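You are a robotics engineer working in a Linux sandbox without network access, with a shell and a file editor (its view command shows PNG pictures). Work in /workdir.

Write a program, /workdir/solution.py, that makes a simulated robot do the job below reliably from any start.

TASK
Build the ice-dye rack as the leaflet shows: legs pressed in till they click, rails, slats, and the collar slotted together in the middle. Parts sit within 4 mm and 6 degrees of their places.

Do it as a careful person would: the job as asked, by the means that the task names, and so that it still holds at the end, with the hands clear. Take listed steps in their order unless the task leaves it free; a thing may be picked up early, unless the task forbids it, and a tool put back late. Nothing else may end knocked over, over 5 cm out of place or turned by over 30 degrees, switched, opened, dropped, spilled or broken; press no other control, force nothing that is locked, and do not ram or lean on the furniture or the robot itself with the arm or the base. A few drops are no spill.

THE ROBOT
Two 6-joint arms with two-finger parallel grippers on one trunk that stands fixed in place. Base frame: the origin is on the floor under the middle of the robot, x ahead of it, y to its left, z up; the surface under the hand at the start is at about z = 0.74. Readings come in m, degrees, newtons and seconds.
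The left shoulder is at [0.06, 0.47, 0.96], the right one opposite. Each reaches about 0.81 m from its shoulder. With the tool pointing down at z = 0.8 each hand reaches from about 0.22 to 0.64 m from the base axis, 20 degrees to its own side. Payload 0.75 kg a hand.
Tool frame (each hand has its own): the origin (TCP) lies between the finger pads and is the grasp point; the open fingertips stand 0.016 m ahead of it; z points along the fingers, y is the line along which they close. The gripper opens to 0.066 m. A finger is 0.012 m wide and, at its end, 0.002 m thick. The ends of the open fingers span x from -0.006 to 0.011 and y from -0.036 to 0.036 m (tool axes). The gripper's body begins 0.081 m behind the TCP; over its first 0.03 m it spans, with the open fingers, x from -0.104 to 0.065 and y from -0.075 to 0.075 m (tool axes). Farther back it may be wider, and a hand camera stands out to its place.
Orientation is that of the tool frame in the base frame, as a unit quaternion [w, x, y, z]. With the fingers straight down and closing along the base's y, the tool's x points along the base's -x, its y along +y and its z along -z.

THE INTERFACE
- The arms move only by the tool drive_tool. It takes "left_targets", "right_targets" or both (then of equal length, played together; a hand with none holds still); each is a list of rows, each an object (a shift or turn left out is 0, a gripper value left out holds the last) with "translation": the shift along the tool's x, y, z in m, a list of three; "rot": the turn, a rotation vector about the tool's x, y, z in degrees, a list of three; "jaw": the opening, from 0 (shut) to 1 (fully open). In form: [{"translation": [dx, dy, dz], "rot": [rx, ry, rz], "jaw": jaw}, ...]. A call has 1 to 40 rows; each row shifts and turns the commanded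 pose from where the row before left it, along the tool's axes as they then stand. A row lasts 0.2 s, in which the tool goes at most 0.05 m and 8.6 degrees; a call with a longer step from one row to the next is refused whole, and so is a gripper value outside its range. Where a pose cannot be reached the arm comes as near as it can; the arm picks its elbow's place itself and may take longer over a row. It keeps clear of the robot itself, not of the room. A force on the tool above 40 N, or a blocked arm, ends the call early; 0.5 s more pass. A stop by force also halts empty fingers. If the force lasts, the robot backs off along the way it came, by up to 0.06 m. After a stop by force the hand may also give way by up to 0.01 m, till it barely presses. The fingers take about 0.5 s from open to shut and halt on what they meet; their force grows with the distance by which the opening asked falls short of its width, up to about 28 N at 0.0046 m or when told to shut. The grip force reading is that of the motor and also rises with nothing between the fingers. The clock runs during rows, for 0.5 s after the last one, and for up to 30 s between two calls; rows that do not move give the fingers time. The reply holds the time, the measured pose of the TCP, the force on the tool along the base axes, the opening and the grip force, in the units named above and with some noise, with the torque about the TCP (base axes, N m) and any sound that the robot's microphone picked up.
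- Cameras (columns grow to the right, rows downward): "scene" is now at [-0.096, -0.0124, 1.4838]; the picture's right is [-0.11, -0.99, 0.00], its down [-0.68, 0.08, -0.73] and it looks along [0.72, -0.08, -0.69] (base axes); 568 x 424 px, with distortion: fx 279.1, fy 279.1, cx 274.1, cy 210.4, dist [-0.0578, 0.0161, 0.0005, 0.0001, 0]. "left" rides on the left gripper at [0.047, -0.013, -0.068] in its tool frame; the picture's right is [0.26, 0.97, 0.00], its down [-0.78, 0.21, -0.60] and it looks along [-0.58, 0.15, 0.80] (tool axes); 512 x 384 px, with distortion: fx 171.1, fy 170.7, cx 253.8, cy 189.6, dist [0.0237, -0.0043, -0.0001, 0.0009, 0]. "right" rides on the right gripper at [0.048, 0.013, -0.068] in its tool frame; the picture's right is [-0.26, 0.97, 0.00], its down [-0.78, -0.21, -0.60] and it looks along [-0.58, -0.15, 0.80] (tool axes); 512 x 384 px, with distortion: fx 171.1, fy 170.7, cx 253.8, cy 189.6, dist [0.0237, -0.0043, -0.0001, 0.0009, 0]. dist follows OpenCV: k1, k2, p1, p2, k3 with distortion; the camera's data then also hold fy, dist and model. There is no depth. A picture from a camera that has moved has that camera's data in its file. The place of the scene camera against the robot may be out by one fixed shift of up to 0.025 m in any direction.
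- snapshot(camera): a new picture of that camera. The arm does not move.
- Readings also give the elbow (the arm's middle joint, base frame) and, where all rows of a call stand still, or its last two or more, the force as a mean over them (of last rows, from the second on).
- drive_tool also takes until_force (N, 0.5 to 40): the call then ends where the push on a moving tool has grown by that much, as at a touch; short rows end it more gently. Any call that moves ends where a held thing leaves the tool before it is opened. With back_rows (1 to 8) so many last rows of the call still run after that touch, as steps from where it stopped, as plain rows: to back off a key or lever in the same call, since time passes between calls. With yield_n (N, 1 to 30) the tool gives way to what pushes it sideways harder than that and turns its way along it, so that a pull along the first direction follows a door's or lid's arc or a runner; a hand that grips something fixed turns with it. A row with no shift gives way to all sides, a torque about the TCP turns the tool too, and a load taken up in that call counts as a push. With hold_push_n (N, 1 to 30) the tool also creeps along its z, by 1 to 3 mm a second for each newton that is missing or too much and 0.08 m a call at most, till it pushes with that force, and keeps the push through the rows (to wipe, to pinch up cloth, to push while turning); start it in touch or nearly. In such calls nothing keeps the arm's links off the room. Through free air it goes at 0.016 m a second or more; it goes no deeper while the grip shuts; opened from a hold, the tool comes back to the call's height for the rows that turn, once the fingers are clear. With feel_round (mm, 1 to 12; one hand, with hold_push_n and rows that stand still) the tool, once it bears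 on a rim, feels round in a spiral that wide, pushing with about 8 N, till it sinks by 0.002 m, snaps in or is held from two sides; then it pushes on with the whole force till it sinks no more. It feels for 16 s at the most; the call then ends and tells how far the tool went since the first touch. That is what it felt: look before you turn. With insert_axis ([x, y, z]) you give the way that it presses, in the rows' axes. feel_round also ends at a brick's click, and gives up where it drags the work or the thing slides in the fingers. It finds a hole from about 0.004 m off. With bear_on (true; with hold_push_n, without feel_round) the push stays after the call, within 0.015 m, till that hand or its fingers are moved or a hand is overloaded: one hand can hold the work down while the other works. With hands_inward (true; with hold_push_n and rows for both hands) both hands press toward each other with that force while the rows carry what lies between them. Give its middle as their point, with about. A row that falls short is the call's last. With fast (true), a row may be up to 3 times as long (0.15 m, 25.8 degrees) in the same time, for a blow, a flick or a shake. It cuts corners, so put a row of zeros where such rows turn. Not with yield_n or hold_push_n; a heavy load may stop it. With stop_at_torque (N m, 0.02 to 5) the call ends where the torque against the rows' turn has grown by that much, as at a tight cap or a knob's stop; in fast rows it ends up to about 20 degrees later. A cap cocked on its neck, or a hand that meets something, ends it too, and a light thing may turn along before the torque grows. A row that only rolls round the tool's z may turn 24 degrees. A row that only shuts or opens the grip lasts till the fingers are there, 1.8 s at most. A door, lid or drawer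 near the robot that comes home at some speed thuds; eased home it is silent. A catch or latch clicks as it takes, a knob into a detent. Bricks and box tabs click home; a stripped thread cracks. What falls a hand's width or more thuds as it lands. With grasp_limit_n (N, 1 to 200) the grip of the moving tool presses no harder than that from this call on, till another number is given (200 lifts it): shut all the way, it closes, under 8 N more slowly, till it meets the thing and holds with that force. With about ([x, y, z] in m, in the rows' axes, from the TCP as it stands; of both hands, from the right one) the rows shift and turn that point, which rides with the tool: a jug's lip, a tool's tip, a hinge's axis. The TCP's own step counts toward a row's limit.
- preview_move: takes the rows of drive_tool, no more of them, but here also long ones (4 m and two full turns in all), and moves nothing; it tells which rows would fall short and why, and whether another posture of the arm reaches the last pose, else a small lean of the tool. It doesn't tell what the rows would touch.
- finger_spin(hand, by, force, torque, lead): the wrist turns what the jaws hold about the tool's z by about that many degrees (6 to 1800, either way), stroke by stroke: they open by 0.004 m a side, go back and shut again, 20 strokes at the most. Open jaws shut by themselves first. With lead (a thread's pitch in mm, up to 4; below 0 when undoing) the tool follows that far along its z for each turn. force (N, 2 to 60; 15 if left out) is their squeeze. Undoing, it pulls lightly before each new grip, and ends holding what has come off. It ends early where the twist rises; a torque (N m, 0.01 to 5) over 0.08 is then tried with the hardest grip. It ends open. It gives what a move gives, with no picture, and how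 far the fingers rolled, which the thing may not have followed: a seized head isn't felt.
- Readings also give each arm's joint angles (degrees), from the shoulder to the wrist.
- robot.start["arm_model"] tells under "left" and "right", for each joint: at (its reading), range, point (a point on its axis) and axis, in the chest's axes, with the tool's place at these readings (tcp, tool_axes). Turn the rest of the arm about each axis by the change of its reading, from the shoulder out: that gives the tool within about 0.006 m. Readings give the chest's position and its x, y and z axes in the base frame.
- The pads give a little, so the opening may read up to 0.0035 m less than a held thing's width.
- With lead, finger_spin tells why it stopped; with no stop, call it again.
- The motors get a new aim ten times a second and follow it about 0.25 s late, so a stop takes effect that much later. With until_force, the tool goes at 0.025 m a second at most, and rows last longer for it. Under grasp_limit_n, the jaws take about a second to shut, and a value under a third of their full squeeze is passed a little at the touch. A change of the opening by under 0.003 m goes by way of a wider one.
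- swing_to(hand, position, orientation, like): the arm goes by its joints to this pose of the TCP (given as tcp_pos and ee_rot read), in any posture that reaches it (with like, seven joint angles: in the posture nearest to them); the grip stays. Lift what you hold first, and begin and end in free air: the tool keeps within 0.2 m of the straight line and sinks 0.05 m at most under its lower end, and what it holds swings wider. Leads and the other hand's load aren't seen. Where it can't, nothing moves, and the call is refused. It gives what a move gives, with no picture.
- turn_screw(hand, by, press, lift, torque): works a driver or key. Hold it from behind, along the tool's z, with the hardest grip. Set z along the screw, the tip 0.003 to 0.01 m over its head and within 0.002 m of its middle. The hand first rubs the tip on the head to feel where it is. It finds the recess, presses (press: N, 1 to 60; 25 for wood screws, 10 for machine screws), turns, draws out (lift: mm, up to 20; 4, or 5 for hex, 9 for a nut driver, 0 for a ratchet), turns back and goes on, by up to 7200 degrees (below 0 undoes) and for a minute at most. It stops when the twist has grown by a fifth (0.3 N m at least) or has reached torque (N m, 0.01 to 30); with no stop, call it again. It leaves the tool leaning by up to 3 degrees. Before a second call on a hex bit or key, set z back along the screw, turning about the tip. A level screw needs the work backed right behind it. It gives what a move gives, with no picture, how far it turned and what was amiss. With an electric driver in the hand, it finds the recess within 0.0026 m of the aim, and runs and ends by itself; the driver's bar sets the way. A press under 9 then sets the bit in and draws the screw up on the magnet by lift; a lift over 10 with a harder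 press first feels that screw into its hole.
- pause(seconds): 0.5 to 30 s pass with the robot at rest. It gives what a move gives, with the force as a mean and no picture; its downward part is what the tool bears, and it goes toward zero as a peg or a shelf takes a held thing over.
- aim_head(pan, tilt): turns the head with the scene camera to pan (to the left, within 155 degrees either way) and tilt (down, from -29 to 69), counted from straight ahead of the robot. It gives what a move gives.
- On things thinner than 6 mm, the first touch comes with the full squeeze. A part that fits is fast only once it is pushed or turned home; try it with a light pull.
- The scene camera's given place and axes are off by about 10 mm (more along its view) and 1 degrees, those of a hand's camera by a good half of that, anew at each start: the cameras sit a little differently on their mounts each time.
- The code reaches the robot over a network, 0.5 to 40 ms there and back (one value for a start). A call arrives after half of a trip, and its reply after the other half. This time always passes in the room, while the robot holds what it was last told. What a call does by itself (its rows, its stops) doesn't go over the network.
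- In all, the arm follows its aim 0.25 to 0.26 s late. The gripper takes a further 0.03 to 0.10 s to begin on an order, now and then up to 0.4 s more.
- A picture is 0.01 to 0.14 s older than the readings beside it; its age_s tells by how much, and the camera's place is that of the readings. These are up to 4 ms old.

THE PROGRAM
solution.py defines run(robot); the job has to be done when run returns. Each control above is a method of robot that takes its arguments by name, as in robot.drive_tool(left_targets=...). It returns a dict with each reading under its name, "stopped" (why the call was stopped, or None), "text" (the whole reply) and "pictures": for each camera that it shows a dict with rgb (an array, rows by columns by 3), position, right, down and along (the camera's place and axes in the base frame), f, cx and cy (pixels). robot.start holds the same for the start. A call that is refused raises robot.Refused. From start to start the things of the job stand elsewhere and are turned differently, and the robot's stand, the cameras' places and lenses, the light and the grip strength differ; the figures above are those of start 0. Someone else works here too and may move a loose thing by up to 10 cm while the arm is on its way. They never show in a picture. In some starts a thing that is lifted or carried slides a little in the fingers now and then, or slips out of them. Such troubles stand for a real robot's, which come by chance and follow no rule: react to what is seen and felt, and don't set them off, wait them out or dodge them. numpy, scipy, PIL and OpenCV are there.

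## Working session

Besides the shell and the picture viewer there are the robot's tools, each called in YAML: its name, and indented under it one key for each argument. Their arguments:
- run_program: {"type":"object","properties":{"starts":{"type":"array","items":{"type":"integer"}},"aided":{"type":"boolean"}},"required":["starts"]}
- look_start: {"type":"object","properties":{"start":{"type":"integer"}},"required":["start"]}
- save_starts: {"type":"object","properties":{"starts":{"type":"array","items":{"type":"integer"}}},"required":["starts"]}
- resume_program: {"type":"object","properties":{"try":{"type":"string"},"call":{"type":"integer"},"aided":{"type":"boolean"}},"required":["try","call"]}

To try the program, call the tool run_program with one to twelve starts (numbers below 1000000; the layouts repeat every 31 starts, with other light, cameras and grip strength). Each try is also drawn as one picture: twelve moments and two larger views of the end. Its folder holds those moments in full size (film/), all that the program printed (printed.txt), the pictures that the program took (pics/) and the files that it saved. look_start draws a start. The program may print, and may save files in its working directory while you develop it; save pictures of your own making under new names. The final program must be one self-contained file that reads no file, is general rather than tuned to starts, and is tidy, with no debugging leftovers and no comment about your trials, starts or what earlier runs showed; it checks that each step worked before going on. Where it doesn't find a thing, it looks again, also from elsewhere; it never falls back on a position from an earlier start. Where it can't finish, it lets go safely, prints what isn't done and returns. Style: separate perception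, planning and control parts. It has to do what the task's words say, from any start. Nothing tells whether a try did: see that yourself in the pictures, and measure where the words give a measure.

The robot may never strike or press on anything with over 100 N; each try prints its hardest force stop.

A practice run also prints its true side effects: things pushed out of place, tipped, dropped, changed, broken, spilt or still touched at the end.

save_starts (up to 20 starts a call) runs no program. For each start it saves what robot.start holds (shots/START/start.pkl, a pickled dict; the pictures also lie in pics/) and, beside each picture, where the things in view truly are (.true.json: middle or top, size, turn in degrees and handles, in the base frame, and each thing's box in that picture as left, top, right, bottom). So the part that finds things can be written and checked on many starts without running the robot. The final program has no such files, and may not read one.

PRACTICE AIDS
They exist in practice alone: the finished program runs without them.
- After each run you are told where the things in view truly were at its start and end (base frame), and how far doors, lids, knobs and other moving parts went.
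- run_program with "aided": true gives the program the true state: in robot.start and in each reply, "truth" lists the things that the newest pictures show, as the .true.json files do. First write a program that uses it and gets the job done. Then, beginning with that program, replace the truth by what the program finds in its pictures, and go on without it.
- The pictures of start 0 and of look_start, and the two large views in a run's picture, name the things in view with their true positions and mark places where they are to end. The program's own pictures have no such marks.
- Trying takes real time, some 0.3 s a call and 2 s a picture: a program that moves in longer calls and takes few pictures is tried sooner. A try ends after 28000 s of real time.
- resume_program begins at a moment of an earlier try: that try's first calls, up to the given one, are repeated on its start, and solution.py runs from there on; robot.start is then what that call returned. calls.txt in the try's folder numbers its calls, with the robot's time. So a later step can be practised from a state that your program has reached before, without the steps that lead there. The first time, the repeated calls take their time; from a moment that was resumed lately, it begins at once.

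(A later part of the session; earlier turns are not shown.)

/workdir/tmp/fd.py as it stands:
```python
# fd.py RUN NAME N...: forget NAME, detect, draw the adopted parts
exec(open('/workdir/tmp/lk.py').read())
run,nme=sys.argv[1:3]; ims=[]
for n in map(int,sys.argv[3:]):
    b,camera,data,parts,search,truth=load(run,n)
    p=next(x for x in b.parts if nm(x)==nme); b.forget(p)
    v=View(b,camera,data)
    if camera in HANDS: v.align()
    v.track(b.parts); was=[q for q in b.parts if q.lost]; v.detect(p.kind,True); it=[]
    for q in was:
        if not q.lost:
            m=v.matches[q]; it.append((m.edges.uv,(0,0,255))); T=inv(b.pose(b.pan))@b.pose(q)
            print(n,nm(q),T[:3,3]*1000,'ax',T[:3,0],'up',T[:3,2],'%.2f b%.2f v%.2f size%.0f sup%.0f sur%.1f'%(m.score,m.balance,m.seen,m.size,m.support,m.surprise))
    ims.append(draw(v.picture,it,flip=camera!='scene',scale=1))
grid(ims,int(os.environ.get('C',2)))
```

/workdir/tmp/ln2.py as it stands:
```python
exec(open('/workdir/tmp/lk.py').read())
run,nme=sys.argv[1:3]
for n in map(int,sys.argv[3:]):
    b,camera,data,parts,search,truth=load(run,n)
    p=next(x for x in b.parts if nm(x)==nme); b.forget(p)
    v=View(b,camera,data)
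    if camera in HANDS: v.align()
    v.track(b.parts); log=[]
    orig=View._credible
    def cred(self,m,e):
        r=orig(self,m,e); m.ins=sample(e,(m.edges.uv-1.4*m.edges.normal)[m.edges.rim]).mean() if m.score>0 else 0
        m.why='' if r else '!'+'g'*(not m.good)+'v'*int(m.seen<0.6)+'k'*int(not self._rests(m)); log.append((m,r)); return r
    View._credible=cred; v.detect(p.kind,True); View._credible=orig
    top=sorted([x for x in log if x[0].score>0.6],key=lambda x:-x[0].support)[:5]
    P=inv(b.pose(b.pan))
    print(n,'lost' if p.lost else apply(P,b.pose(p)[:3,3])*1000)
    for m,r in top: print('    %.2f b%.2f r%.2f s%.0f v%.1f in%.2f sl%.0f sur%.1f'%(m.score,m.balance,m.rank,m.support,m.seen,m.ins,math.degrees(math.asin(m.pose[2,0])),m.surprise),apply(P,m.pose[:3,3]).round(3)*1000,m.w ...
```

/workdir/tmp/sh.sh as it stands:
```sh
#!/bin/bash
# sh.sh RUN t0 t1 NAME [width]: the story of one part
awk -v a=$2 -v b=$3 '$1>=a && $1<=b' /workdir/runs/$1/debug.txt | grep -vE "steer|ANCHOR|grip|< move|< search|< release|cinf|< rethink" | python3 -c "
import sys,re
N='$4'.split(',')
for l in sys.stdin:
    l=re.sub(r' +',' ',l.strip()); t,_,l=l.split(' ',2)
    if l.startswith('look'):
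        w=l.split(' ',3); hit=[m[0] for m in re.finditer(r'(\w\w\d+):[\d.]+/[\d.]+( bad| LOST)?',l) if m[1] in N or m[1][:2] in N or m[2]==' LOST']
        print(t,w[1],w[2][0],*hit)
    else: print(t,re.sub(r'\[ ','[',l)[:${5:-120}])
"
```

run_program:
  starts: [753,756,764,771,775,779,783,790]
  aided: true

```text
start 753: the program ran to its end; ended at 874 s after 799 calls; force stops 0; side effects: none; picture: runs/037_start753/film.png
truly, at the start (base frame, m): drip pan middle [0.477, -0.135, 0.761], turned -90.0 degrees; notched rail middle [0.328, 0.04, 0.76], turned 93.0 degrees; notched rail middle [0.372, 0.14, 0.76], turned -90.0 degrees; rack slat middle [0.507, 0.235, 0.761], turned -90.0 degrees; rack slat middle [0.507, 0.19, 0.761], turned -90.0 degrees; rack slat middle [0.507, 0.145, 0.761], turned -90.0 degrees; rack slat middle [0.507, 0.1, 0.761], turned -90.0 degrees; rack slat middle [0.507, 0.055, 0.761], turned -90.0 degrees; long collar wall middle [0.315, -0.407, 0.769], turned -104.0 degrees; short collar wall middle [0.517, -0.44, 0.769], turned -180.0 degrees; long collar wall middle [0.392, -0.41, 0.769], turned -90.0 degrees; short collar wall middle [0.474, -0.536, 0.769], turned 118.0 degrees; rack leg middle [0.617, -0.233, 0.781], turned 8.0 degrees; rack leg middle [0.328, -0.127, 0.781], turned -133.0 degrees; rack leg middle [0.604, -0.281, 0.781], turned 9.0 degrees; rack leg middle [0.298, -0.213, 0.781], turned 113.0 degrees
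truly, at the end (base frame, m): drip pan middle [0.478, -0.135, 0.761], turned -90.0 degrees; notched rail middle [0.546, -0.135, 0.821], turned 90.0 degrees; notched rail middle [0.409, -0.136, 0.821], turned -90.0 degrees; rack slat middle [0.477, -0.064, 0.83], turned -89.0 degrees; rack slat middle [0.475, -0.1, 0.83], turned 90.0 degrees; rack slat middle [0.479, -0.172, 0.83], turned 90.0 degrees; rack slat middle [0.478, -0.208, 0.83], turned 90.0 degrees; rack slat middle [0.478, -0.136, 0.83], turned 90.0 degrees; long collar wall middle [0.431, -0.137, 0.856], turned -90.0 degrees; short collar wall middle [0.477, -0.202, 0.856], turned -180.0 degrees; long collar wall middle [0.523, -0.137, 0.856], turned 90.0 degrees; short collar wall middle [0.477, -0.071, 0.856], turned 180.0 degrees; rack leg middle [0.41, -0.24, 0.791], turned 67.0 degrees; rack leg middle [0.409, -0.03, 0.791], turned -103.0 degrees; rack leg middle [0.545, -0.03, 0.791], turned 87.0 degrees; rack leg middle [0.546, -0.24, 0.791], turned 98.0 degrees
The rack is built.

start 756: the program ran to its end; ended at 792 s after 707 calls; force stops 0; side effects: none; picture: runs/037_start756/film.png
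truly, at the start (base frame, m): drip pan middle [0.528, -0.035, 0.761], turned -90.0 degrees; notched rail middle [0.367, 0.24, 0.76], turned -90.0 degrees; notched rail middle [0.425, 0.387, 0.759], turned 89.0 degrees; rack slat middle [0.557, 0.335, 0.761], turned -90.0 degrees; rack slat middle [0.557, 0.29, 0.761], turned -90.0 degrees; rack slat middle [0.557, 0.245, 0.761], turned -90.0 degrees; rack slat middle [0.557, 0.2, 0.761], turned -90.0 degrees; rack slat middle [0.557, 0.155, 0.761], turned -90.0 degrees; long collar wall middle [0.347, -0.363, 0.769], turned -98.0 degrees; short collar wall middle [0.383, -0.106, 0.769], turned 72.0 degrees; long collar wall middle [0.447, -0.28, 0.769], turned 99.0 degrees; short collar wall middle [0.466, -0.492, 0.76], turned 20.0 degrees; rack leg middle [0.567, -0.208, 0.781], turned 90.0 degrees; rack leg middle [0.498, -0.273, 0.781], turned 101.0 degrees; rack leg middle [0.643, -0.281, 0.781], turned -55.0 degrees; rack leg middle [0.666, -0.19, 0.781], turned 77.0 degrees
truly, at the end (base frame, m): drip pan middle [0.429, -0.038, 0.761], turned -92.0 degrees; notched rail middle [0.36, -0.036, 0.821], turned 88.0 degrees; notched rail middle [0.497, -0.039, 0.821], turned -92.0 degrees; rack slat middle [0.43, 0.035, 0.83], turned -91.0 degrees; rack slat middle [0.429, -0.037, 0.83], turned -91.0 degrees; rack slat middle [0.428, -0.073, 0.83], turned -91.0 degrees; rack slat middle [0.43, -0.001, 0.83], turned 89.0 degrees; rack slat middle [0.428, -0.109, 0.83], turned 89.0 degrees; long collar wall middle [0.382, -0.037, 0.856], turned -92.0 degrees; short collar wall middle [0.431, 0.027, 0.856], turned 178.0 degrees; long collar wall middle [0.475, -0.04, 0.856], turned 88.0 degrees; short collar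 wall middle [0.427, -0.105, 0.856], turned 178.0 degrees; rack leg middle [0.364, 0.069, 0.791], turned 119.0 degrees; rack leg middle [0.358, -0.141, 0.791], turned 129.0 degrees; rack leg middle [0.499, 0.065, 0.791], turned 48.0 degrees; rack leg middle [0.493, -0.145, 0.791], turned 45.0 degrees
The rack is built.

start 764: the program ran to its end; ended at 1710 s after 1473 calls; force stops 0; side effects: none; picture: runs/037_start764/film.png
truly, at the start (base frame, m): drip pan middle [0.436, -0.068, 0.761], turned -2.0 degrees; notched rail middle [0.317, 0.24, 0.76], turned -90.0 degrees; notched rail middle [0.372, 0.24, 0.76], turned -90.0 degrees; rack slat middle [0.507, 0.335, 0.761], turned -90.0 degrees; rack slat middle [0.507, 0.29, 0.761], turned -90.0 degrees; rack slat middle [0.579, 0.239, 0.76], turned -98.0 degrees; rack slat middle [0.507, 0.2, 0.761], turned -90.0 degrees; rack slat middle [0.507, 0.155, 0.761], turned -90.0 degrees; long collar wall middle [0.422, -0.378, 0.769], turned -178.0 degrees; short collar wall middle [0.441, -0.193, 0.769], turned 4.0 degrees; long collar wall middle [0.444, -0.341, 0.769], turned -179.0 degrees; short collar wall middle [0.424, -0.469, 0.765], turned 153.0 degrees; rack leg middle [0.297, -0.287, 0.781], turned -98.0 degrees; rack leg middle [0.431, -0.244, 0.781], turned -179.0 degrees; rack leg middle [0.534, -0.4, 0.781], turned -89.0 degrees; rack leg middle [0.663, -0.36, 0.749], turned -92.0 degrees
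truly, at the end (base frame, m): drip pan middle [0.437, -0.067, 0.761], turned -2.0 degrees; notched rail middle [0.436, -0.135, 0.821], turned 179.0 degrees; notched rail middle [0.44, 0.0, 0.821], turned 178.0 degrees; rack slat middle [0.509, -0.068, 0.83], turned 178.0 degrees; rack slat middle [0.474, -0.068, 0.83], turned 4.0 degrees; rack slat middle [0.437, -0.068, 0.83], turned 178.0 degrees; rack slat middle [0.366, -0.065, 0.83], turned 178.0 degrees; rack slat middle [0.402, -0.066, 0.83], turned 179.0 degrees; long collar wall middle [0.439, -0.021, 0.856], turned 178.0 degrees; short collar wall middle [0.504, -0.069, 0.856], turned -92.0 degrees; long collar wall middle [0.436, -0.113, 0.856], turned -2.0 degrees; short collar wall middle [0.371, -0.064, 0.856], turned 88.0 degrees; rack leg middle [0.334, 0.004, 0.791], turned 5.0 degrees; rack leg middle [0.33, -0.132, 0.791], turned -154.0 degrees; rack leg middle [0.54, -0.138, 0.791], turned -62.0 degrees; tie-dyed t-shirt middle [0.627, 0.497, 0.772], its own corners (two of the hem, then the upper outer ends) [[0.623, 0.576, 0.741], [0.631, 0.504, 0.741], [0.529, 0.448, 0.741], [0.704, 0.552, 0.741]], the middle of its top edge [0.604, 0.413, 0.745], 21% lying open
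The rack is built.

start 771: the program ran to its end; ended at 1060 s after 722 calls; force stops 0; side effects: none; picture: runs/037_start771/film.png
truly, at the start (base frame, m): drip pan middle [0.512, -0.065, 0.761], turned -177.0 degrees; notched rail middle [0.314, 0.133, 0.751], turned 89.0 degrees; notched rail middle [0.422, 0.24, 0.76], turned -90.0 degrees; rack slat middle [0.558, 0.335, 0.761], turned -90.0 degrees; rack slat middle [0.558, 0.29, 0.761], turned -90.0 degrees; rack slat middle [0.558, 0.245, 0.761], turned -90.0 degrees; rack slat middle [0.558, 0.2, 0.761], turned -90.0 degrees; rack slat middle [0.558, 0.155, 0.761], turned -90.0 degrees; long collar wall middle [0.378, -0.31, 0.769], turned -90.0 degrees; short collar wall middle [0.435, -0.496, 0.76], turned 14.0 degrees; long collar wall middle [0.443, -0.31, 0.769], turned -90.0 degrees; short collar wall middle [0.567, -0.342, 0.769], turned -98.0 degrees; rack leg middle [0.346, -0.274, 0.781], turned -110.0 degrees; rack leg middle [0.491, -0.202, 0.781], turned 130.0 degrees; rack leg middle [0.578, -0.202, 0.781], turned 59.0 degrees; rack leg middle [0.33, -0.099, 0.781], turned -78.0 degrees
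truly, at the end (base frame, m): drip pan middle [0.473, -0.053, 0.761], turned -176.0 degrees; notched rail middle [0.478, -0.121, 0.821], turned 4.0 degrees; notched rail middle [0.468, 0.016, 0.821], turned 4.0 degrees; rack slat middle [0.509, -0.049, 0.83], turned -176.0 degrees; rack slat middle [0.545, -0.05, 0.83], turned -176.0 degrees; rack slat middle [0.496, -0.022, 0.809], turned -121.0 degrees; rack slat middle [0.437, -0.055, 0.83], turned -176.0 degrees; rack slat middle [0.401, -0.057, 0.83], turned -176.0 degrees; long collar wall middle [0.377, -0.31, 0.769], turned -90.0 degrees; short collar wall middle [0.435, -0.496, 0.76], turned 14.0 degrees; long collar wall middle [0.442, -0.31, 0.769], turned -90.0 degrees; short collar wall middle [0.567, -0.342, 0.769], turned -98.0 degrees; rack leg middle [0.373, -0.127, 0.791], turned -57.0 degrees; rack leg middle [0.582, -0.114, 0.791], turned -166.0 degrees; rack leg middle [0.364, 0.008, 0.791], turned 92.0 degrees; tie-dyed t-shirt middle [0.677, 0.497, 0.772], its own corners (two of the hem, then the upper outer ends) [[0.673, 0.576, 0.741], [0.681, 0.504, 0.741], [0.579, 0.448, 0.741], [0.754, 0.552, 0.741]], the middle of its top edge [0.654, 0.413, 0.745], 21% lying open
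Not done: 1 x slat, 2 x long wall, 2 x short wall

start 775: the program ran to its end; ended at 1009 s after 853 calls; force stops 0; side effects: none; picture: runs/037_start775/film.png
truly, at the start (base frame, m): drip pan middle [0.485, -0.026, 0.761], turned 173.0 degrees; notched rail middle [0.367, 0.29, 0.76], turned -90.0 degrees; notched rail middle [0.422, 0.29, 0.76], turned -90.0 degrees; rack slat middle [0.569, 0.39, 0.761], turned -89.0 degrees; rack slat middle [0.306, 0.323, 0.746], turned 0.0 degrees; rack slat middle [0.607, 0.301, 0.761], turned -98.0 degrees; rack slat middle [0.557, 0.25, 0.761], turned -90.0 degrees; rack slat middle [0.557, 0.205, 0.761], turned -90.0 degrees; long collar wall middle [0.349, -0.276, 0.769], turned -110.0 degrees; short collar wall middle [0.569, -0.274, 0.769], turned 177.0 degrees; long collar wall middle [0.54, -0.422, 0.767], turned 99.0 degrees; short collar wall middle [0.708, -0.292, 0.749], turned -76.0 degrees; rack leg middle [0.619, 0.166, 0.781], turned 78.0 degrees; rack leg middle [0.412, -0.318, 0.781], turned 144.0 degrees; rack leg middle [0.561, 0.151, 0.781], turned -79.0 degrees; rack leg middle [0.309, -0.143, 0.772], turned 95.0 degrees
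truly, at the end (base frame, m): drip pan middle [0.483, -0.024, 0.761], turned 173.0 degrees; notched rail middle [0.476, -0.091, 0.821], turned 173.0 degrees; notched rail middle [0.492, 0.043, 0.821], turned 173.0 degrees; rack slat middle [0.412, -0.015, 0.83], turned 173.0 degrees; rack slat middle [0.519, -0.028, 0.83], turned 173.0 degrees; rack slat middle [0.484, -0.023, 0.83], turned 174.0 degrees; rack slat middle [0.448, -0.019, 0.83], turned 159.0 degrees; rack slat middle [0.555, -0.032, 0.83], turned 173.0 degrees; long collar wall middle [0.477, -0.069, 0.856], turned -7.0 degrees; short collar wall middle [0.417, -0.015, 0.856], turned -97.0 degrees; long collar wall middle [0.488, 0.022, 0.856], turned -7.0 degrees; short collar wall middle [0.548, -0.032, 0.856], turned 83.0 degrees; rack leg middle [0.387, 0.056, 0.791], turned 72.0 degrees; rack leg middle [0.579, -0.104, 0.791], turned 107.0 degrees; rack leg middle [0.371, -0.079, 0.791], turned 90.0 degrees; bandana middle [0.686, -0.46, 0.765], its own corners [[0.665, -0.48, 0.741], [0.592, -0.407, 0.747], [0.672, -0.509, 0.765], [0.808, -0.466, 0.741]], 17% lying open
The rack is built.

start 779: the program ran to its end; ended at 1704 s after 998 calls; force stops 1, the hardest at 40 N; side effects: none; picture: runs/037_start779/film.png
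truly, at the start (base frame, m): drip pan middle [0.551, -0.012, 0.761], turned -87.0 degrees; notched rail middle [0.367, 0.29, 0.76], turned -90.0 degrees; notched rail middle [0.422, 0.29, 0.76], turned -90.0 degrees; rack slat middle [0.557, 0.385, 0.761], turned -90.0 degrees; rack slat middle [0.557, 0.34, 0.761], turned -90.0 degrees; rack slat middle [0.557, 0.295, 0.761], turned -90.0 degrees; rack slat middle [0.557, 0.25, 0.761], turned -90.0 degrees; rack slat middle [0.557, 0.205, 0.761], turned -90.0 degrees; long collar wall middle [0.328, -0.308, 0.769], turned -78.0 degrees; short collar wall middle [0.56, -0.348, 0.769], turned 163.0 degrees; long collar wall middle [0.443, -0.26, 0.769], turned -90.0 degrees; short collar wall middle [0.412, -0.359, 0.769], turned 90.0 degrees; rack leg middle [0.38, -0.362, 0.781], turned 159.0 degrees; rack leg middle [0.405, -0.086, 0.781], turned 180.0 degrees; rack leg middle [0.562, -0.404, 0.772], turned -37.0 degrees; rack leg middle [0.49, -0.297, 0.781], turned 61.0 degrees
truly, at the end (base frame, m): drip pan middle [0.437, 0.013, 0.761], turned -88.0 degrees; notched rail middle [0.37, 0.01, 0.821], turned -88.0 degrees; notched rail middle [0.506, 0.015, 0.821], turned -88.0 degrees; rack slat middle [0.477, 0.063, 0.825], turned 5.0 degrees; rack slat middle [0.438, 0.048, 0.831], turned 92.0 degrees; rack slat middle [0.435, 0.085, 0.83], turned -88.0 degrees; rack slat middle [0.438, -0.023, 0.83], turned -88.0 degrees; rack slat middle [0.438, -0.059, 0.83], turned -88.0 degrees; long collar wall middle [0.329, -0.307, 0.769], turned -78.0 degrees; short collar wall middle [0.561, -0.347, 0.769], turned 163.0 degrees; long collar wall middle [0.443, -0.259, 0.769], turned -90.0 degrees; short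 collar wall middle [0.413, -0.358, 0.769], turned 90.0 degrees; rack leg middle [0.373, -0.094, 0.791], turned -154.0 degrees; rack leg middle [0.502, 0.121, 0.791], turned -44.0 degrees; rack leg middle [0.366, 0.116, 0.791], turned -35.0 degrees; rack leg middle [0.509, -0.089, 0.791], turned 123.0 degrees
Not done: 1 x slat, 2 x long wall, 2 x short wall

start 783: the program ran to its end; ended at 1024 s after 851 calls; force stops 0; side effects: none; picture: runs/037_start783/film.png
truly, at the start (base frame, m): drip pan middle [0.478, -0.035, 0.761], turned -90.0 degrees; notched rail middle [0.341, 0.303, 0.76], turned -95.0 degrees; notched rail middle [0.303, -0.029, 0.76], turned 76.0 degrees; rack slat middle [0.573, 0.345, 0.761], turned 91.0 degrees; rack slat middle [0.507, 0.29, 0.761], turned -90.0 degrees; rack slat middle [0.507, 0.245, 0.761], turned -90.0 degrees; rack slat middle [0.507, 0.2, 0.761], turned -90.0 degrees; rack slat middle [0.361, 0.151, 0.758], turned 83.0 degrees; long collar wall middle [0.265, -0.292, 0.76], turned -88.0 degrees; short collar wall middle [0.652, -0.278, 0.766], turned -167.0 degrees; long collar wall middle [0.379, -0.295, 0.769], turned -67.0 degrees; short collar wall middle [0.45, -0.462, 0.767], turned 69.0 degrees; rack leg middle [0.299, -0.398, 0.781], turned 160.0 degrees; rack leg middle [0.61, -0.215, 0.781], turned -160.0 degrees; rack leg middle [0.611, -0.391, 0.781], turned -116.0 degrees; rack leg middle [0.5, -0.481, 0.749], turned 0.0 degrees
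truly, at the end (base frame, m): drip pan middle [0.382, -0.026, 0.761], turned -92.0 degrees; notched rail middle [0.45, -0.027, 0.821], turned 89.0 degrees; notched rail middle [0.314, -0.024, 0.821], turned -91.0 degrees; rack slat middle [0.383, -0.062, 0.83], turned 89.0 degrees; rack slat middle [0.38, -0.025, 0.83], turned -91.0 degrees; rack slat middle [0.383, 0.01, 0.83], turned -91.0 degrees; rack slat middle [0.38, -0.098, 0.83], turned -91.0 degrees; rack slat middle [0.383, 0.047, 0.83], turned 88.0 degrees; long collar wall middle [0.336, -0.024, 0.856], turned 88.0 degrees; short collar wall middle [0.381, -0.091, 0.856], turned 178.0 degrees; long collar wall middle [0.428, -0.026, 0.856], turned -92.0 degrees; short collar wall middle [0.385, 0.041, 0.856], turned 179.0 degrees; rack leg middle [0.311, -0.129, 0.791], turned -171.0 degrees; rack leg middle [0.452, 0.077, 0.791], turned -102.0 degrees; rack leg middle [0.316, 0.081, 0.791], turned -73.0 degrees; rack leg middle [0.447, -0.133, 0.791], turned -118.0 degrees
The rack is built.

start 790: the program ran to its end; ended at 973 s after 849 calls; force stops 0; side effects: none; picture: runs/037_start790/film.png
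truly, at the start (base frame, m): drip pan middle [0.527, -0.085, 0.761], turned -90.0 degrees; notched rail middle [0.367, 0.19, 0.76], turned -90.0 degrees; notched rail middle [0.422, 0.19, 0.76], turned -90.0 degrees; rack slat middle [0.557, 0.285, 0.761], turned -90.0 degrees; rack slat middle [0.557, 0.252, 0.761], turned -91.0 degrees; rack slat middle [0.557, 0.195, 0.761], turned -90.0 degrees; rack slat middle [0.67, 0.148, 0.756], turned -88.0 degrees; rack slat middle [0.33, 0.134, 0.755], turned 180.0 degrees; long collar wall middle [0.401, -0.414, 0.769], turned -90.0 degrees; short collar wall middle [0.567, -0.39, 0.769], turned -180.0 degrees; long collar wall middle [0.436, -0.463, 0.769], turned -83.0 degrees; short collar wall middle [0.661, -0.323, 0.769], turned -84.0 degrees; rack leg middle [0.311, -0.396, 0.772], turned -87.0 degrees; rack leg middle [0.504, -0.491, 0.781], turned 41.0 degrees; rack leg middle [0.365, -0.207, 0.781], turned 12.0 degrees; rack leg middle [0.489, -0.35, 0.781], turned -128.0 degrees
truly, at the end (base frame, m): drip pan middle [0.422, -0.097, 0.761], turned -90.0 degrees; notched rail middle [0.355, -0.097, 0.821], turned 90.0 degrees; notched rail middle [0.491, -0.097, 0.821], turned -90.0 degrees; rack slat middle [0.424, -0.061, 0.83], turned -90.0 degrees; rack slat middle [0.423, -0.025, 0.83], turned 87.0 degrees; rack slat middle [0.422, -0.097, 0.83], turned -90.0 degrees; rack slat middle [0.423, -0.133, 0.83], turned 90.0 degrees; rack slat middle [0.423, -0.169, 0.83], turned -88.0 degrees; long collar wall middle [0.376, -0.098, 0.856], turned -90.0 degrees; short collar wall middle [0.421, -0.032, 0.856], turned -180.0 degrees; long collar wall middle [0.468, -0.097, 0.856], turned -90.0 degrees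; short collar wall middle [0.422, -0.163, 0.856], turned 0.0 degrees; rack leg middle [0.354, -0.202, 0.791], turned -60.0 degrees; rack leg middle [0.49, 0.008, 0.791], turned 132.0 degrees; rack leg middle [0.49, -0.202, 0.791], turned -48.0 degrees; rack leg middle [0.354, 0.008, 0.791], turned -39.0 degrees
The rack is built.
```

```bash
cd /workdir; grep -h "TEST DROP" runs/037_start771/debug.txt; tmp/sh.sh 037_start771 380 1100 sl 100 | cut -c1-130 | grep -v "^[0-9.]* [0-9]* [lrs]$" | grep -v "DESC\|< lower\|release\|deliver\|> take\|> lower" | awk 'NR<=60'
```

```text
 299.9   44     TEST DROP ra2 [458.2  38.9 877.8]
 453.3   53     TEST DROP sl14 [491.1 -17.4 882.4]
395.9 64 l sl10:0.91/0.7
395.9 ACCEPT? sl10 [0. 0.9 -0. ] 0.9 mm 0.5 deg
395.9 > move plan c0.9 sl13 l[site [-6.3 0. 14.9] lean -30 open 34 c0.1] -> l[site [-6.3 0. 14.9] lean -30
400.3 65 l sl13:0.98/0.7 sl14:0.98/0.8 sl12:0.98/0.8 sl11:0.98/0.7
401.8 66 l sl13:0.84/0.8 sl14:0.97/0.6 sl12:0.98/0.6 sl11:0.98/0.5
406.4 < take = True
412.3 67 l sl10:0.98/0.6
414.3 68 l sl10:0.96/0.5
426.7 69 l sl13:0.96/0.7 sl10:0.89/0.7
426.7 ACCEPT? sl13 [0.2 0.3 0.1] 0.4 mm 0.6 deg
426.7 > confirm sl10 seat(slat -72 0) 2
426.7 > inspect sl10 2
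433.7 70 r sl10:0.99/1.0 sl13:0.99/1.0
436.6 71 r sl10:0.91/1.0 sl13:0.84/0.8
436.6 > move plan c1.4 sl14 l[site [-26.3 0. 14.9] lean -30 open 34 c0.5] -> l[site [-26.3 0. 14.9] lean -
442.2 72 l sl14:0.98/0.8 sl12:0.98/0.9 sl11:0.98/0.9
443.6 73 l sl14:0.92/0.9 sl12:0.97/0.8 sl11:0.98/0.6
448.2 < take = True
453.3 TEST DROP sl14 [491.1 -17.4 882.4]
456.3 > recover
460.4 > search
466.8 74 r sl10:0.99/0.9 sl13:0.95/1.0
476.1 75 l sl10:0.96/0.4 sl12:0.82/0.1 sl13:0.98/0.9
482.5 76 s sl10:0.96/1.0 sl11:0.94/1.0 sl12:0.94/1.0 sl13:0.96/1.0
487.3 77 r sl10:0.98/0.7 sl13:0.98/1.0
494.3 78 r sl10:0.98/0.7 sl13:0.94/1.0
503.4 79 l sl10:0.89/0.8 sl13:0.98/1.0
508.5 80 l sl10:0.98/1.0 sl13:0.97/0.8
516.7 81 r sl10:0.96/0.3 sl13:0.93/0.5
529.7 84 r sl10:0.99/0.9
535.7 85 r sl10:0.99/1.0 sl13:0.94/1.0
543.9 86 l sl11:0.97/1.0 sl12:0.97/1.0
547.9 87 l sl11:0.84/0.1 sl12:0.98/1.0
551.6 88 l sl11:0.98/0.8 sl12:0.98/0.8
555.6 89 l sl11:0.94/0.3
555.6 > review 4
561.5 90 r sl10:0.98/0.7 sl13:0.95/0.9
567.5 91 l sl10:0.98/0.6 sl13:0.98/1.0
567.5 > move plan c1.7 sl12 l[site [-26.3 0. 14.9] lean -30 open 34 c0.8] -> l[site [-26.3 0. 14.9] lean -
571.1 92 l sl12:0.98/0.8 sl11:0.98/0.9
572.5 93 l sl12:0.86/0.9 sl11:0.95/0.7
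577.5 < take = True
583.1 94 l sl13:0.98/0.7 sl10:0.98/0.8
584.4 95 l sl13:0.98/0.6 sl10:0.98/0.7
591.3 96 l sl13:0.98/0.7 sl10:0.98/0.7
592.6 97 l sl13:0.85/0.7 sl10:0.98/0.7
597.8 > put_down sl12
603.1 98 l sl10:0.84/0.2 sl13:0.90/0.2
611.6 99 l sl12:0.98/0.8
611.6 > confirm sl13 seat(slat -36 0) 2
611.6 > inspect sl13 2
617.4 100 r sl10:0.91/0.9 sl12:0.91/0.3 sl13:0.95/1.0
621.1 101 r sl10:0.89/1.0 sl12:0.80/0.8 sl13:0.96/1.0
621.1 > move plan c2.2 sl12 l[site [34.4 0. 11.6] lean 45 open 34 c0.1] -> l[site [34.4 0. 11.6] lean 45 o
630.4 102 l sl12:0.99/1.0 sl10:0.98/0.5 sl13:0.98/0.6
631.9 103 l sl12:0.98/1.0 sl10:0.90/0.1 sl13:0.90/0.1
636.5 < take = True
650.1 104 l sl13:0.98/0.7
652.1 105 l sl13:0.98/0.7
663.3 106 l sl12:0.99/1.0 sl13:0.97/0.5
```

```bash
cd /workdir; python3 tmp/tr.py 037_start771 sl 75 75; C=3 timeout 300 python3 tmp/fd.py 037_start771 sl14 74 75 77 78 79 80;  timeout 400 python3 tmp/ln2.py 037_start771 sl14 74 75 77 78 79 80 | awk '/^  /{c++; if(c>2) next} /^[0-9]/{c=0} {print}'
```

```text
75 476.1 sl[-110.9 -381.2    0. ] y86.0 t0 sl[-107.7 -336.3    0. ] y86.0 t0 sl[-10.4 -34.4  53. ] y55.0 t54 sl[35.1 -0.4 69. ] y0.0 t0 sl[71.1 -1.  69. ] y0.0 t0
74 lost
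    0.96 b0.52 r1.57 s108 v0.9 in0.92 sl-1 sur4.3 [-145.   42.   89.] !k
    0.96 b0.34 r1.56 s103 v0.9 in0.89 sl-0 sur1.0 [-144.   34.   81.] !
75 lost
    0.92 b0.22 r1.50 s91 v0.8 in0.89 sl-0 sur3.3 [-154.   19.   70.] !gk
    0.91 b0.19 r1.50 s87 v0.9 in0.95 sl1 sur5.4 [-156.   11.   60.] !gk
77 lost
    0.83 b0.57 r1.37 s61 v0.9 in0.83 sl38 sur3.5 [16. -4. 67.] !
    0.80 b0.65 r1.37 s58 v0.8 in0.83 sl39 sur3.3 [ 17. -11.  70.] !
78 lost
    0.93 b0.25 r1.55 s107 v1.0 in0.96 sl-0 sur0.7 [-149.    9.   81.] !g
    0.93 b0.19 r1.54 s106 v1.0 in0.97 sl-1 sur4.3 [-151.   12.   89.] !gk
79 lost
    0.96 b0.51 r1.54 s97 v0.8 in0.93 sl1 sur4.3 [-158.   17.   83.] !k
    0.95 b0.38 r1.53 s96 v0.8 in0.89 sl-0 sur3.3 [-156.   15.   69.] !k
80 lost
    0.92 b0.14 r1.49 s92 v1.0 in0.58 sl10 sur5.3 [-176.  145.   66.] !gk
    0.94 b0.29 r1.49 s92 v1.0 in0.60 sl11 sur4.9 [-176.  125.   63.] !gk
```

View /workdir/tmp/a.png

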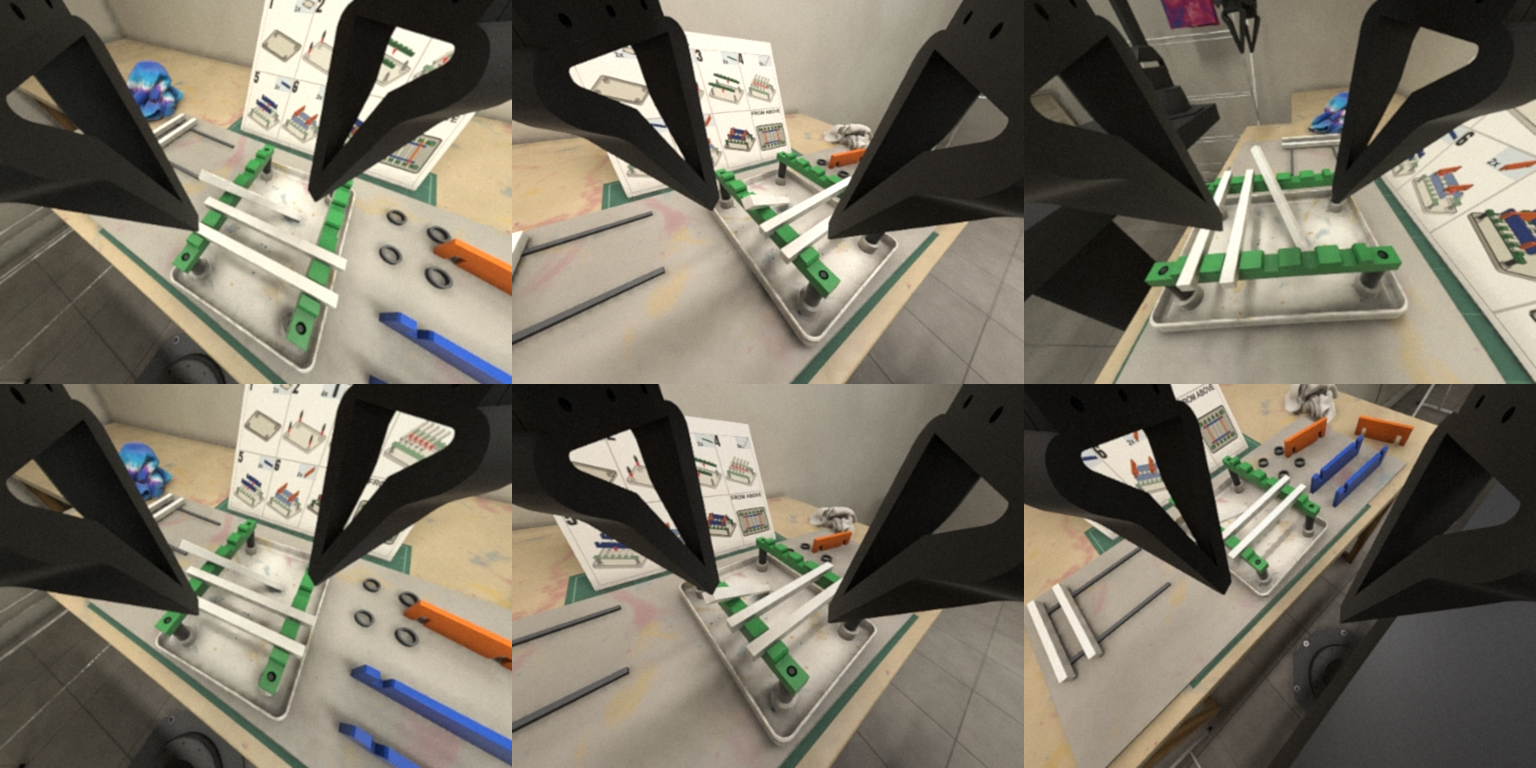

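```bash
cd /workdir; grep -h "TEST DROP\|STOPPED" runs/037_start779/debug.txt | cut -c1-150; T=$(grep "TEST DROP sl" runs/037_start779/debug.txt | awk '{print int($1)}'); tmp/sh.sh 037_start779 $T $((T+420)) sl 100 | cut -c1-120 | grep -v "^[0-9.]* [0-9]* [lrs]$" | grep -v "< lower\|release\|deliver\|> take\|> lower" | awk 'NR<=70'
```

```text
 280.8   34     TEST DROP ra3 [369.5  73.9 879.4]
 434.2   43     TEST DROP sl10 [483.1  86.2 882.6]
1445.4  308    STOPPED stopped in row 4 (right hand): the force on the tool passed its limit at 40 N (the readings are from after the stop); the comma
434.2 TEST DROP sl10 [483.1 86.2 882.6]
437.2 > recover
441.6 > search
443.9 69 l sl11:0.98/1.0 sl12:0.98/1.0 sl13:0.96/0.3 sl14:0.98/1.0
453.3 70 r sl13:0.87/0.8 sl15:0.90/1.0 sl16:0.96/0.9
453.3 > review 4
463.9 71 l sl12:0.98/1.0 sl13:0.98/0.8 sl16:0.95/0.7
470.0 72 r sl13:0.71/0.7 sl15:0.04/0.2 bad sl16:0.93/0.6
470.0 > move plan c1.1 sl12 l[site [-21.7 0. 14. ] lean -15 open 34 c0.0] -> l[site [-21.7 0. 14. ] lean -
475.6 73 l sl12:0.98/0.9 sl11:0.98/0.8 sl14:0.97/0.8
477.1 74 l sl12:0.93/0.9 sl11:0.98/0.6 sl14:0.98/0.5
481.9 < take = True
486.4 75 l sl13:0.76/0.5
488.5 76 l sl13:0.69/0.5
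494.8 DESCENDED True h 1.2 beside 0.8 []
499.2 77 l sl12:0.77/0.9 sl13:0.88/0.8
499.2 ACCEPT? sl12 [-0.5 0.7 -0. ] 0.9 mm 0.2 deg
499.2 > move plan c0.5 sl11 l[site [-21.7 0. 14. ] lean -15 open 34 c0.0] -> l[site [-21.7 0. 14. ] lean -
502.6 78 l sl11:0.98/0.9 sl14:0.95/1.0
504.0 79 l sl11:0.98/0.9 sl14:0.88/0.7
508.8 < take = True
513.5 80 l sl12:0.87/0.6 sl13:0.98/0.7
514.8 81 l sl12:0.73/0.5 sl13:0.98/0.6
522.4 DESCENDED True h -0.5 beside 0.5 []
527.1 82 l sl11:0.80/0.9 sl13:0.97/0.5 sl12:0.91/0.8
527.1 ACCEPT? sl11 [-0. 0.2 -0. ] 0.2 mm 0.2 deg
527.1 > move plan c0.4 sl14 l[site [-1.7 0. 14. ] lean -15 open 34 c0.0] -> l[site [-1.7 0. 14. ] lean -15
530.6 83 l sl14:0.98/0.8
533.2 84 l sl14:0.98/0.8
537.3 < take = True
542.0 85 l sl11:0.88/0.5 sl12:0.91/0.6
543.3 86 l sl11:0.70/0.4 sl12:0.83/0.5
550.1 DESCENDED True h -0.3 beside 0.2 []
554.3 87 l sl14:0.80/0.8 sl11:0.92/0.7 sl12:0.90/0.4
554.3 ACCEPT? sl14 [-0.3 1.4 -0.1] 1.4 mm 0.2 deg
554.3 > confirm sl12 seat(slat -36 0) 2
554.3 > inspect sl12 2
560.2 88 r sl11:0.97/0.7 sl12:0.98/1.0 sl13:0.87/0.9 sl14:0.95/0.6 sl16:0.90/0.5 bad
566.5 89 l sl11:0.90/0.8 sl12:0.92/1.0 sl13:0.98/0.8 sl14:0.93/0.7 sl16:0.13/0.5 LOST
566.5 > search
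566.5 > move plan c1.4 sl15 l[site [2. 0. 12.] lean 0 open 34 c0.0] -> l[site [2. 0. 12.] lean 0 open 23 c
571.9 90 l sl15:0.58/0.9
571.9 < take = False
571.9 > move plan c0.4 sl15 l[site [-1.7 0. 14. ] lean -15 open 34 c0.1] -> l[site [-1.7 0. 14. ] lean -15
574.2 91 l sl15:0.30/0.8 LOST
574.2 < take = False
574.2 > search
579.4 92 l sl11:0.98/1.0 sl12:0.98/1.0 sl13:0.98/1.0 sl14:0.97/1.0 sl15:0.20/1.0 LOST
585.6 93 l sl11:0.91/0.2 sl12:0.88/0.2 sl13:0.91/0.2 sl14:0.90/0.1 sl15:0.90/1.0
585.6 > review 4
592.2 94 l sl11:0.98/1.0 sl12:0.98/0.8 sl13:0.98/0.8 sl14:0.91/0.8 sl15:0.40/0.9 LOST
598.3 95 r sl11:0.96/1.0 sl12:0.87/0.9 sl13:0.76/0.6 sl14:0.96/0.8 sl15:0.79/0.4
598.3 > rethink
598.3 > inspect sl15
631.8 96 l sl11:0.98/0.9 sl12:0.98/1.0 sl13:0.98/1.0 sl14:0.98/0.7 sl15:0.62/1.0
634.7 97 l sl11:0.98/0.5 sl12:0.96/0.3 sl13:0.95/0.3 sl14:0.98/0.7 sl15:0.18/1.0 LOST
639.3 98 l sl11:0.98/1.0 sl12:0.98/0.7 sl13:0.92/0.2 sl14:0.97/1.0 sl15:0.59/0.7
639.3 > search
639.3 > review 4
642.7 99 l sl11:0.99/1.0 sl12:0.98/0.8 sl13:0.98/0.8 sl14:0.91/0.8 sl15:0.16/0.8 LOST
648.6 100 r sl11:0.98/1.0 sl12:0.90/0.9 sl13:0.73/0.6 sl14:0.96/0.7 sl15:0.22/0.7 LOST
648.6 > search
655.8 101 l sl11:0.97/0.6 sl12:0.95/0.4 sl13:0.93/0.2 sl14:0.98/0.8 sl15:0.98/0.9
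655.8 < pan_place (seat(slat 72 0) seat(long wall 0 -46) seat(long wall 0 46) seat(short wall -66 0) seat(
655.8 > rethink
655.8 > inspect sl15
683.7 102 l sl11:0.98/0.7 sl12:0.98/0.6 sl13:0.98/0.6 sl14:0.98/0.8 sl15:0.98/0.9
683.7 > search
683.7 > review 4
685.5 103 l sl11:0.98/1.0 sl12:0.98/0.8 sl13:0.98/0.8 sl14:0.90/0.8 sl15:0.92/0.9 bad
```

```bash
cd /workdir; for n in 70 88 101 104; do python3 tmp/tr.py 037_start779 sl $n $n; done; tmp/sh.sh 037_start779 1400 1460 sl 130 | cut -c1-140 | tail -14; S=1 C=3 timeout 100 python3 tmp/lk.py 037_start779 69 70 88 92 94 101 >/dev/null
```

```text
70 453.3 sl[-368.5  133.9    0. ] y-2.0 t0 sl[-323.6  132.4    0. ] y-2.0 t0 sl[-68.9  31.4  50. ] y90.0 t87 sl[-233.6  129.2    0. ] y-2.0 t0 sl[72.1  0.5 69. ] y0.0 t0
88 560.2 sl[-36.   -0.7  69. ] y0.0 t0 sl[-1.  1. 69.] y0.0 t0 sl[-78.    1.7  10. ] y85.0 t172 sl[36.  -0.3 69. ] y0.0 t0 sl[71.1  0.5 69. ] y0.0 t0
101 655.8 sl[-36.   -0.7  69. ] y0.0 t0 sl[-1.  1. 69.] y0.0 t0 sl[-78.    1.7  10. ] y85.0 t172 sl[36.  -0.3 69. ] y0.0 t0 sl[71.1  0.5 69. ] y0.0 t0
104 691.4 sl[-36.   -0.7  69. ] y0.0 t0 sl[-1.  1. 69.] y0.0 t0 sl[-78.    1.7  10. ] y85.0 t172 sl[36.  -0.3 69. ] y0.0 t0 sl[71.1  0.5 69. ] y0.0 t0
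1411.7 213 l sl12:0.98/0.7 sl13:0.96/0.5 sl14:0.99/1.0 sl15:0.85/1.0
1420.0 214 s sl12:0.96/1.0 sl13:0.96/1.0 sl14:0.96/1.0 sl15:0.91/1.0
1425.7 215 r sl12:0.95/0.4 sl13:0.86/0.1 sl14:0.97/1.0 sl15:0.91/1.0 sl10:0.94/1.0 sl11:0.88/0.8
1425.7 > move plan c6.3 sl11 r[site [66.4 0. 11.6] lean 45 open 34 c1.7] HANDOVER -> l[site [25.6 0. 13. ] lean 15 open 23 c0.4] seat(sla
1425.7 > take sl11 r[site [66.4 0. 11.6] lean 45 open 34 c1.7]
1443.7 216 r sl11:0.12/0.4 bad sl13:0.96/0.4 sl12:0.99/1.0 sl10:0.18/0.8 LOST
1445.4 STOPPED stopped in row 4 (right hand): the force on the tool passed its limit at 40 N (the readings are from after the stop); the 
1445.4 > recover
1449.8 > confirm sl13 seat(slat -72 0) 2
1449.8 > inspect sl13 2
1457.5 217 r sl10:0.30/0.4 LOST sl11:0.27/0.6 LOST sl12:0.98/0.8 sl13:0.84/0.7 sl14:0.97/0.9 sl15:0.93/1.0
```

View /workdir/tmp/a.png

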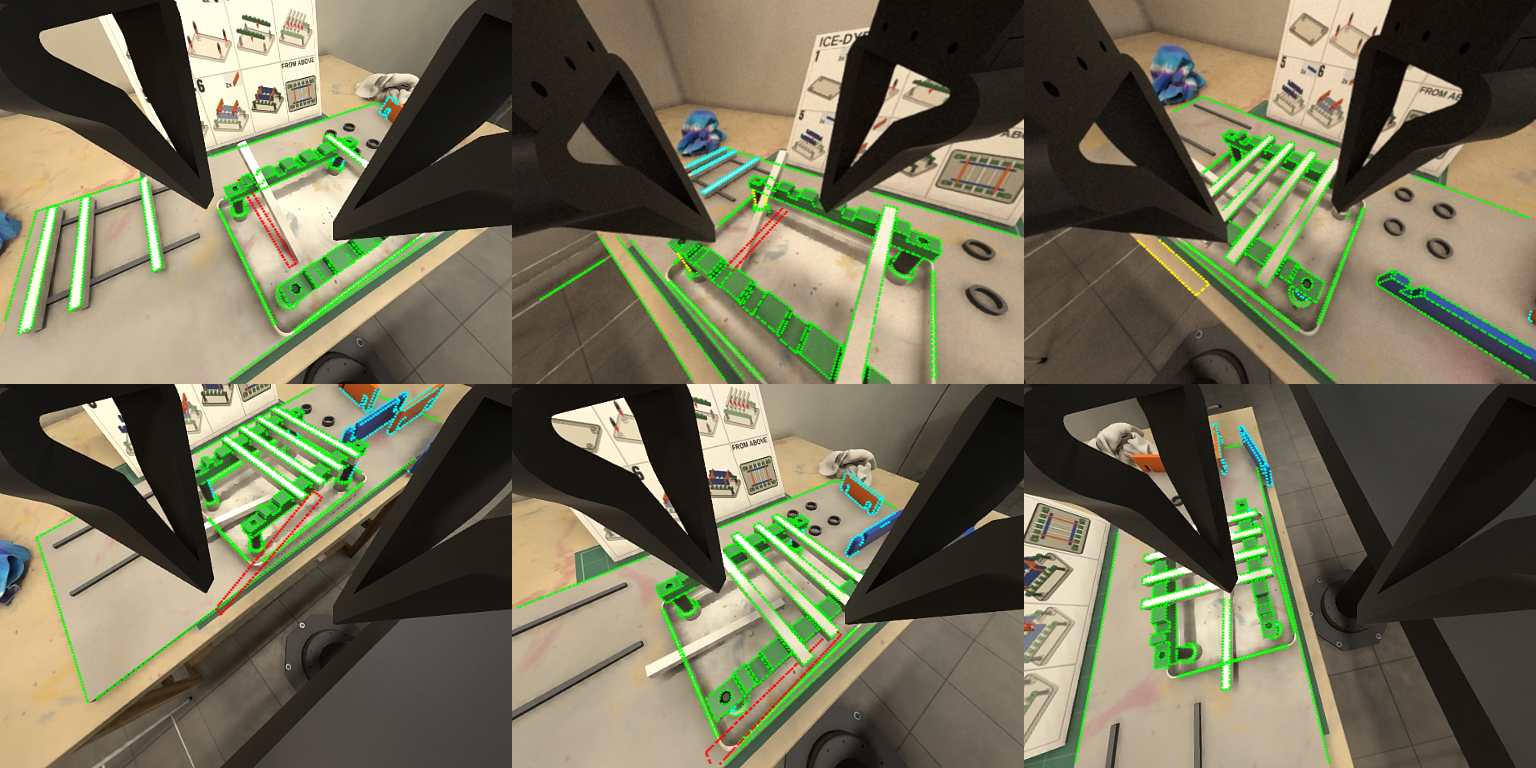

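```bash
cd /workdir; sed -n 140,231p src/d_view.py; timeout 400 python3 tmp/ln2.py 037_start779 sl10 69 70 71 72 | awk '/^  /{c++; if(c>3) next} /^[0-9]/{c=0} {print}'
```

```text
        """For each sample, the offset along its normal to the best edge within reach pixels, and its quality."""
        picture, colour = self.picture, self.shape.colour
        steps = np.arange(-2 * reach - 5, 2 * reach + 6) * 0.5
        line = self.uv[:, None] + self.normal[:, None] * steps[:, None]
        side = self.normal[:, None, ::-1] * (0.8, -0.8)
        profile = (sample(picture.smooth, line - side) + sample(picture.smooth, line + side)) / 2
        change = profile[:, 2:] - profile[:, :-2]
        strength = np.linalg.norm(change, axis=2)[:, 3:-3]
        left, here, right = strength[:, :-2], strength[:, 1:-1], strength[:, 2:]
        noise = 2.0 + 0.02 * profile[:, 5:-5].mean(2)
        quality = here ** 2 / (here ** 2 + noise ** 2 * 2) * (here >= left) * (here > right)
        rim = self.rim[:, None]
        if colour in picture.maps:
            member = sample(picture.maps[colour], line)
            a, b = np.maximum(member[:, 1:-9], member[:, :-10]), member[:, 10:]
            quality *= np.where(rim, a * (1 - 0.7 * b), 0.6 * a * b)
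        elif colour == 'dark':
            contrast = np.log((profile[:, :-10].mean(2) + 10) / (profile[:, 10:].mean(2) + 10))
            quality *= np.where(rim, ramp(contrast, -0.05, -0.4), 0.3 * ramp(np.abs(contrast), 0.5, 0.3))
        else:
            quality *= (change.sum(2)[:, 4:-4] < 0) * sample(picture.neutral, line)[:, 3:-7]
        offsets = steps[5:-5]
        best = (quality * np.exp(-0.5 * (offsets / (0.8 * reach)) ** 2)).argmax(1)
        rows = np.arange(self.count)
        return self.pinpoint(offsets[best]), quality[rows, best]

    def pinpoint(self, offsets):
        """Refines edge offsets in linear light, where blur doesn't favour the brighter side."""
        steps = np.arange(-5, 6) * 0.5
        line = self.uv[:, None] + self.normal[:, None] * (offsets[:, None] + steps)[..., None]
        side = self.normal[:, None, ::-1] * (0.8, -0.8)
        profile = sample(self.picture.light, line - side) + sample(self.picture.light, line + side)
        change = profile[:, 2:] - profile[:, :-2]
        rise = (change * unit(change[:, 3:6].sum(1))[:, None]).sum(2)
        peak = rise[:, 2:-2].argmax(1) + 2
        rows = np.arange(self.count)
        l, c, r = rise[rows, peak - 2], rise[rows, peak], rise[rows, peak + 2]
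        return offsets + steps[peak + 1] + (0.5 * (l - r) / np.minimum(l - 2 * c + r, -1e-6)).clip(-0.5, 0.5)

    def gradient(self, points):
        """How each sample's offset along its normal changes with its position in the camera's frame."""
        pull = self.normal * self.picture.focal / points[:, 2:]
        return np.c_[pull, -(pull * points[:, :2]).sum(1) / points[:, 2]]

    def agreement(self, uv, blur):
        """Per sample, how well the picture shows its edge at the pixels uv (any number of trials)."""
        along = -(sample(self.picture.slope(self.shape.colour, blur), uv) * self.normal.astype(np.float32)).sum(-1)
        return np.where(self.rim, -along if self.shape.colour == 'dark' else along, 0) * self.picture.inside(uv, 1)


def square_root(covariance):
    values, vectors = np.linalg.eigh(covariance)
    return vectors * np.sqrt(values.clip(0, None))


def image_motion(picture, camera, points, pivot):
    """Pixel motion (N, 2, 6) of points (camera frame) per nudge about pivot, given in the camera's parent frame."""
    depth = points[:, 2]
    rows = np.zeros((len(points), 2, 3))
    rows[:, 0, 0], rows[:, 1, 1] = picture.focal[0] / depth, picture.focal[1] / depth
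    rows[:, :, 2] = -picture.focal * points[:, :2] / depth[:, None] ** 2
    rows = rows @ camera[:3, :3].T
    return np.concatenate([rows, cross((apply(camera, points) - pivot)[:, None], rows)], 2)


def best_overlay(edge_sets, motions, root, rng, trials=1500):
    """The likeliest displacement (a draw from root @ normal) that lays the silhouettes onto the picture's edges."""
    total = sum(e.rim.sum() for e in edge_sets)
    picks = [np.flatnonzero(e.rim)[::max(1, round(min(total / 260, e.rim.sum() / 25)))] for e in edge_sets]
    modes = [m[p] @ root for m, p in zip(motions, picks)]
    stacked = np.concatenate(modes).reshape(-1, root.shape[1])
    if len(stacked) < 16:
        return np.zeros(len(root))
    _, size, basis = np.linalg.svd(stacked / math.sqrt(len(stacked) / 2), full_matrices=False)
    if size[0] < 0.8:
        return np.zeros(len(root))
    modes = [(m @ basis.T).astype(np.float32) for m in modes]
    parts = [e.subset(p) for e, p in zip(edge_sets, picks)]
    worth = sum(e.weight.clip(0, 1).sum() for e in parts)
    draws = rng.normal(size=(int(trials * min(1, size[0] * size[1] / 30 + 0.15)), len(size))) * 1.3
    draws[:, 3:] *= 0.3
    draws[0] = 0
    for blur, spread in ((3.0, 2.0), (2.0, 1.2), (1.2, 0.6), (1.0, 0.3), (0.8, 0)):
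        score = -0.004 * (draws ** 2).sum(1)
        for e, m in zip(parts, modes):
            uv = e.uv.astype(np.float32) + (draws.astype(np.float32) @ m.reshape(-1, len(size)).T).reshape(len(draws), -1, 2)
            score += e.agreement(uv, blur) @ e.weight.clip(0, 1) / worth
        best = draws[np.argsort(-score)[:int(4 + 10 * spread)]]
        noise = rng.normal(size=(300 // len(best), len(best), len(size))) * np.minimum(spread / (size + 1e-9), 0.6)
        noise[0] = 0
        draws = (best + noise).reshape(-1, len(size))
    return root @ basis.T @ best[0]
69 lost
    0.94 b0.24 r1.55 s110 v1.0 in1.00 sl0 sur0.7 [ 55. 106.  79.] !g
    0.93 b0.23 r1.55 s108 v1.0 in1.00 sl1 sur3.4 [ 49. 108.  87.] !g
    0.96 b0.37 r1.56 s107 v0.9 in0.96 sl1 sur3.4 [ 78. 108.  85.] !
70 [155.66 130.31  54.76]
    0.96 b0.97 r1.55 s89 v0.9 in0.85 sl-1 sur2.7 [ 64. 116.  83.] 
    0.93 b0.37 r1.52 s88 v0.9 in0.92 sl0 sur1.7 [ 72. 113.  69.] !
    0.93 b0.52 r1.53 s87 v0.9 in0.94 sl0 sur1.7 [ 86. 113.  69.] !
71 lost
    0.83 b0.85 r1.39 s56 v0.7 in0.35 sl-1 sur2.2 [17. 87. 87.] !
    0.76 b0.77 r1.37 s56 v0.9 in0.70 sl-1 sur3.9 [ 40.  84. -10.] !
    0.74 b0.63 r1.34 s51 v0.9 in0.72 sl1 sur1.6 [ 36.  84. -12.] !k
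72 lost
    0.95 b0.40 r1.50 s91 v0.5 in0.37 sl-1 sur4.3 [-48. 121.  88.] !v
    0.98 b1.00 r1.56 s66 v0.7 in0.56 sl-0 sur0.2 [-56. 119.  78.] !
    0.93 b0.96 r1.52 s48 v1.0 in0.16 sl1 sur4.6 [ 32. -78.   4.] !
```

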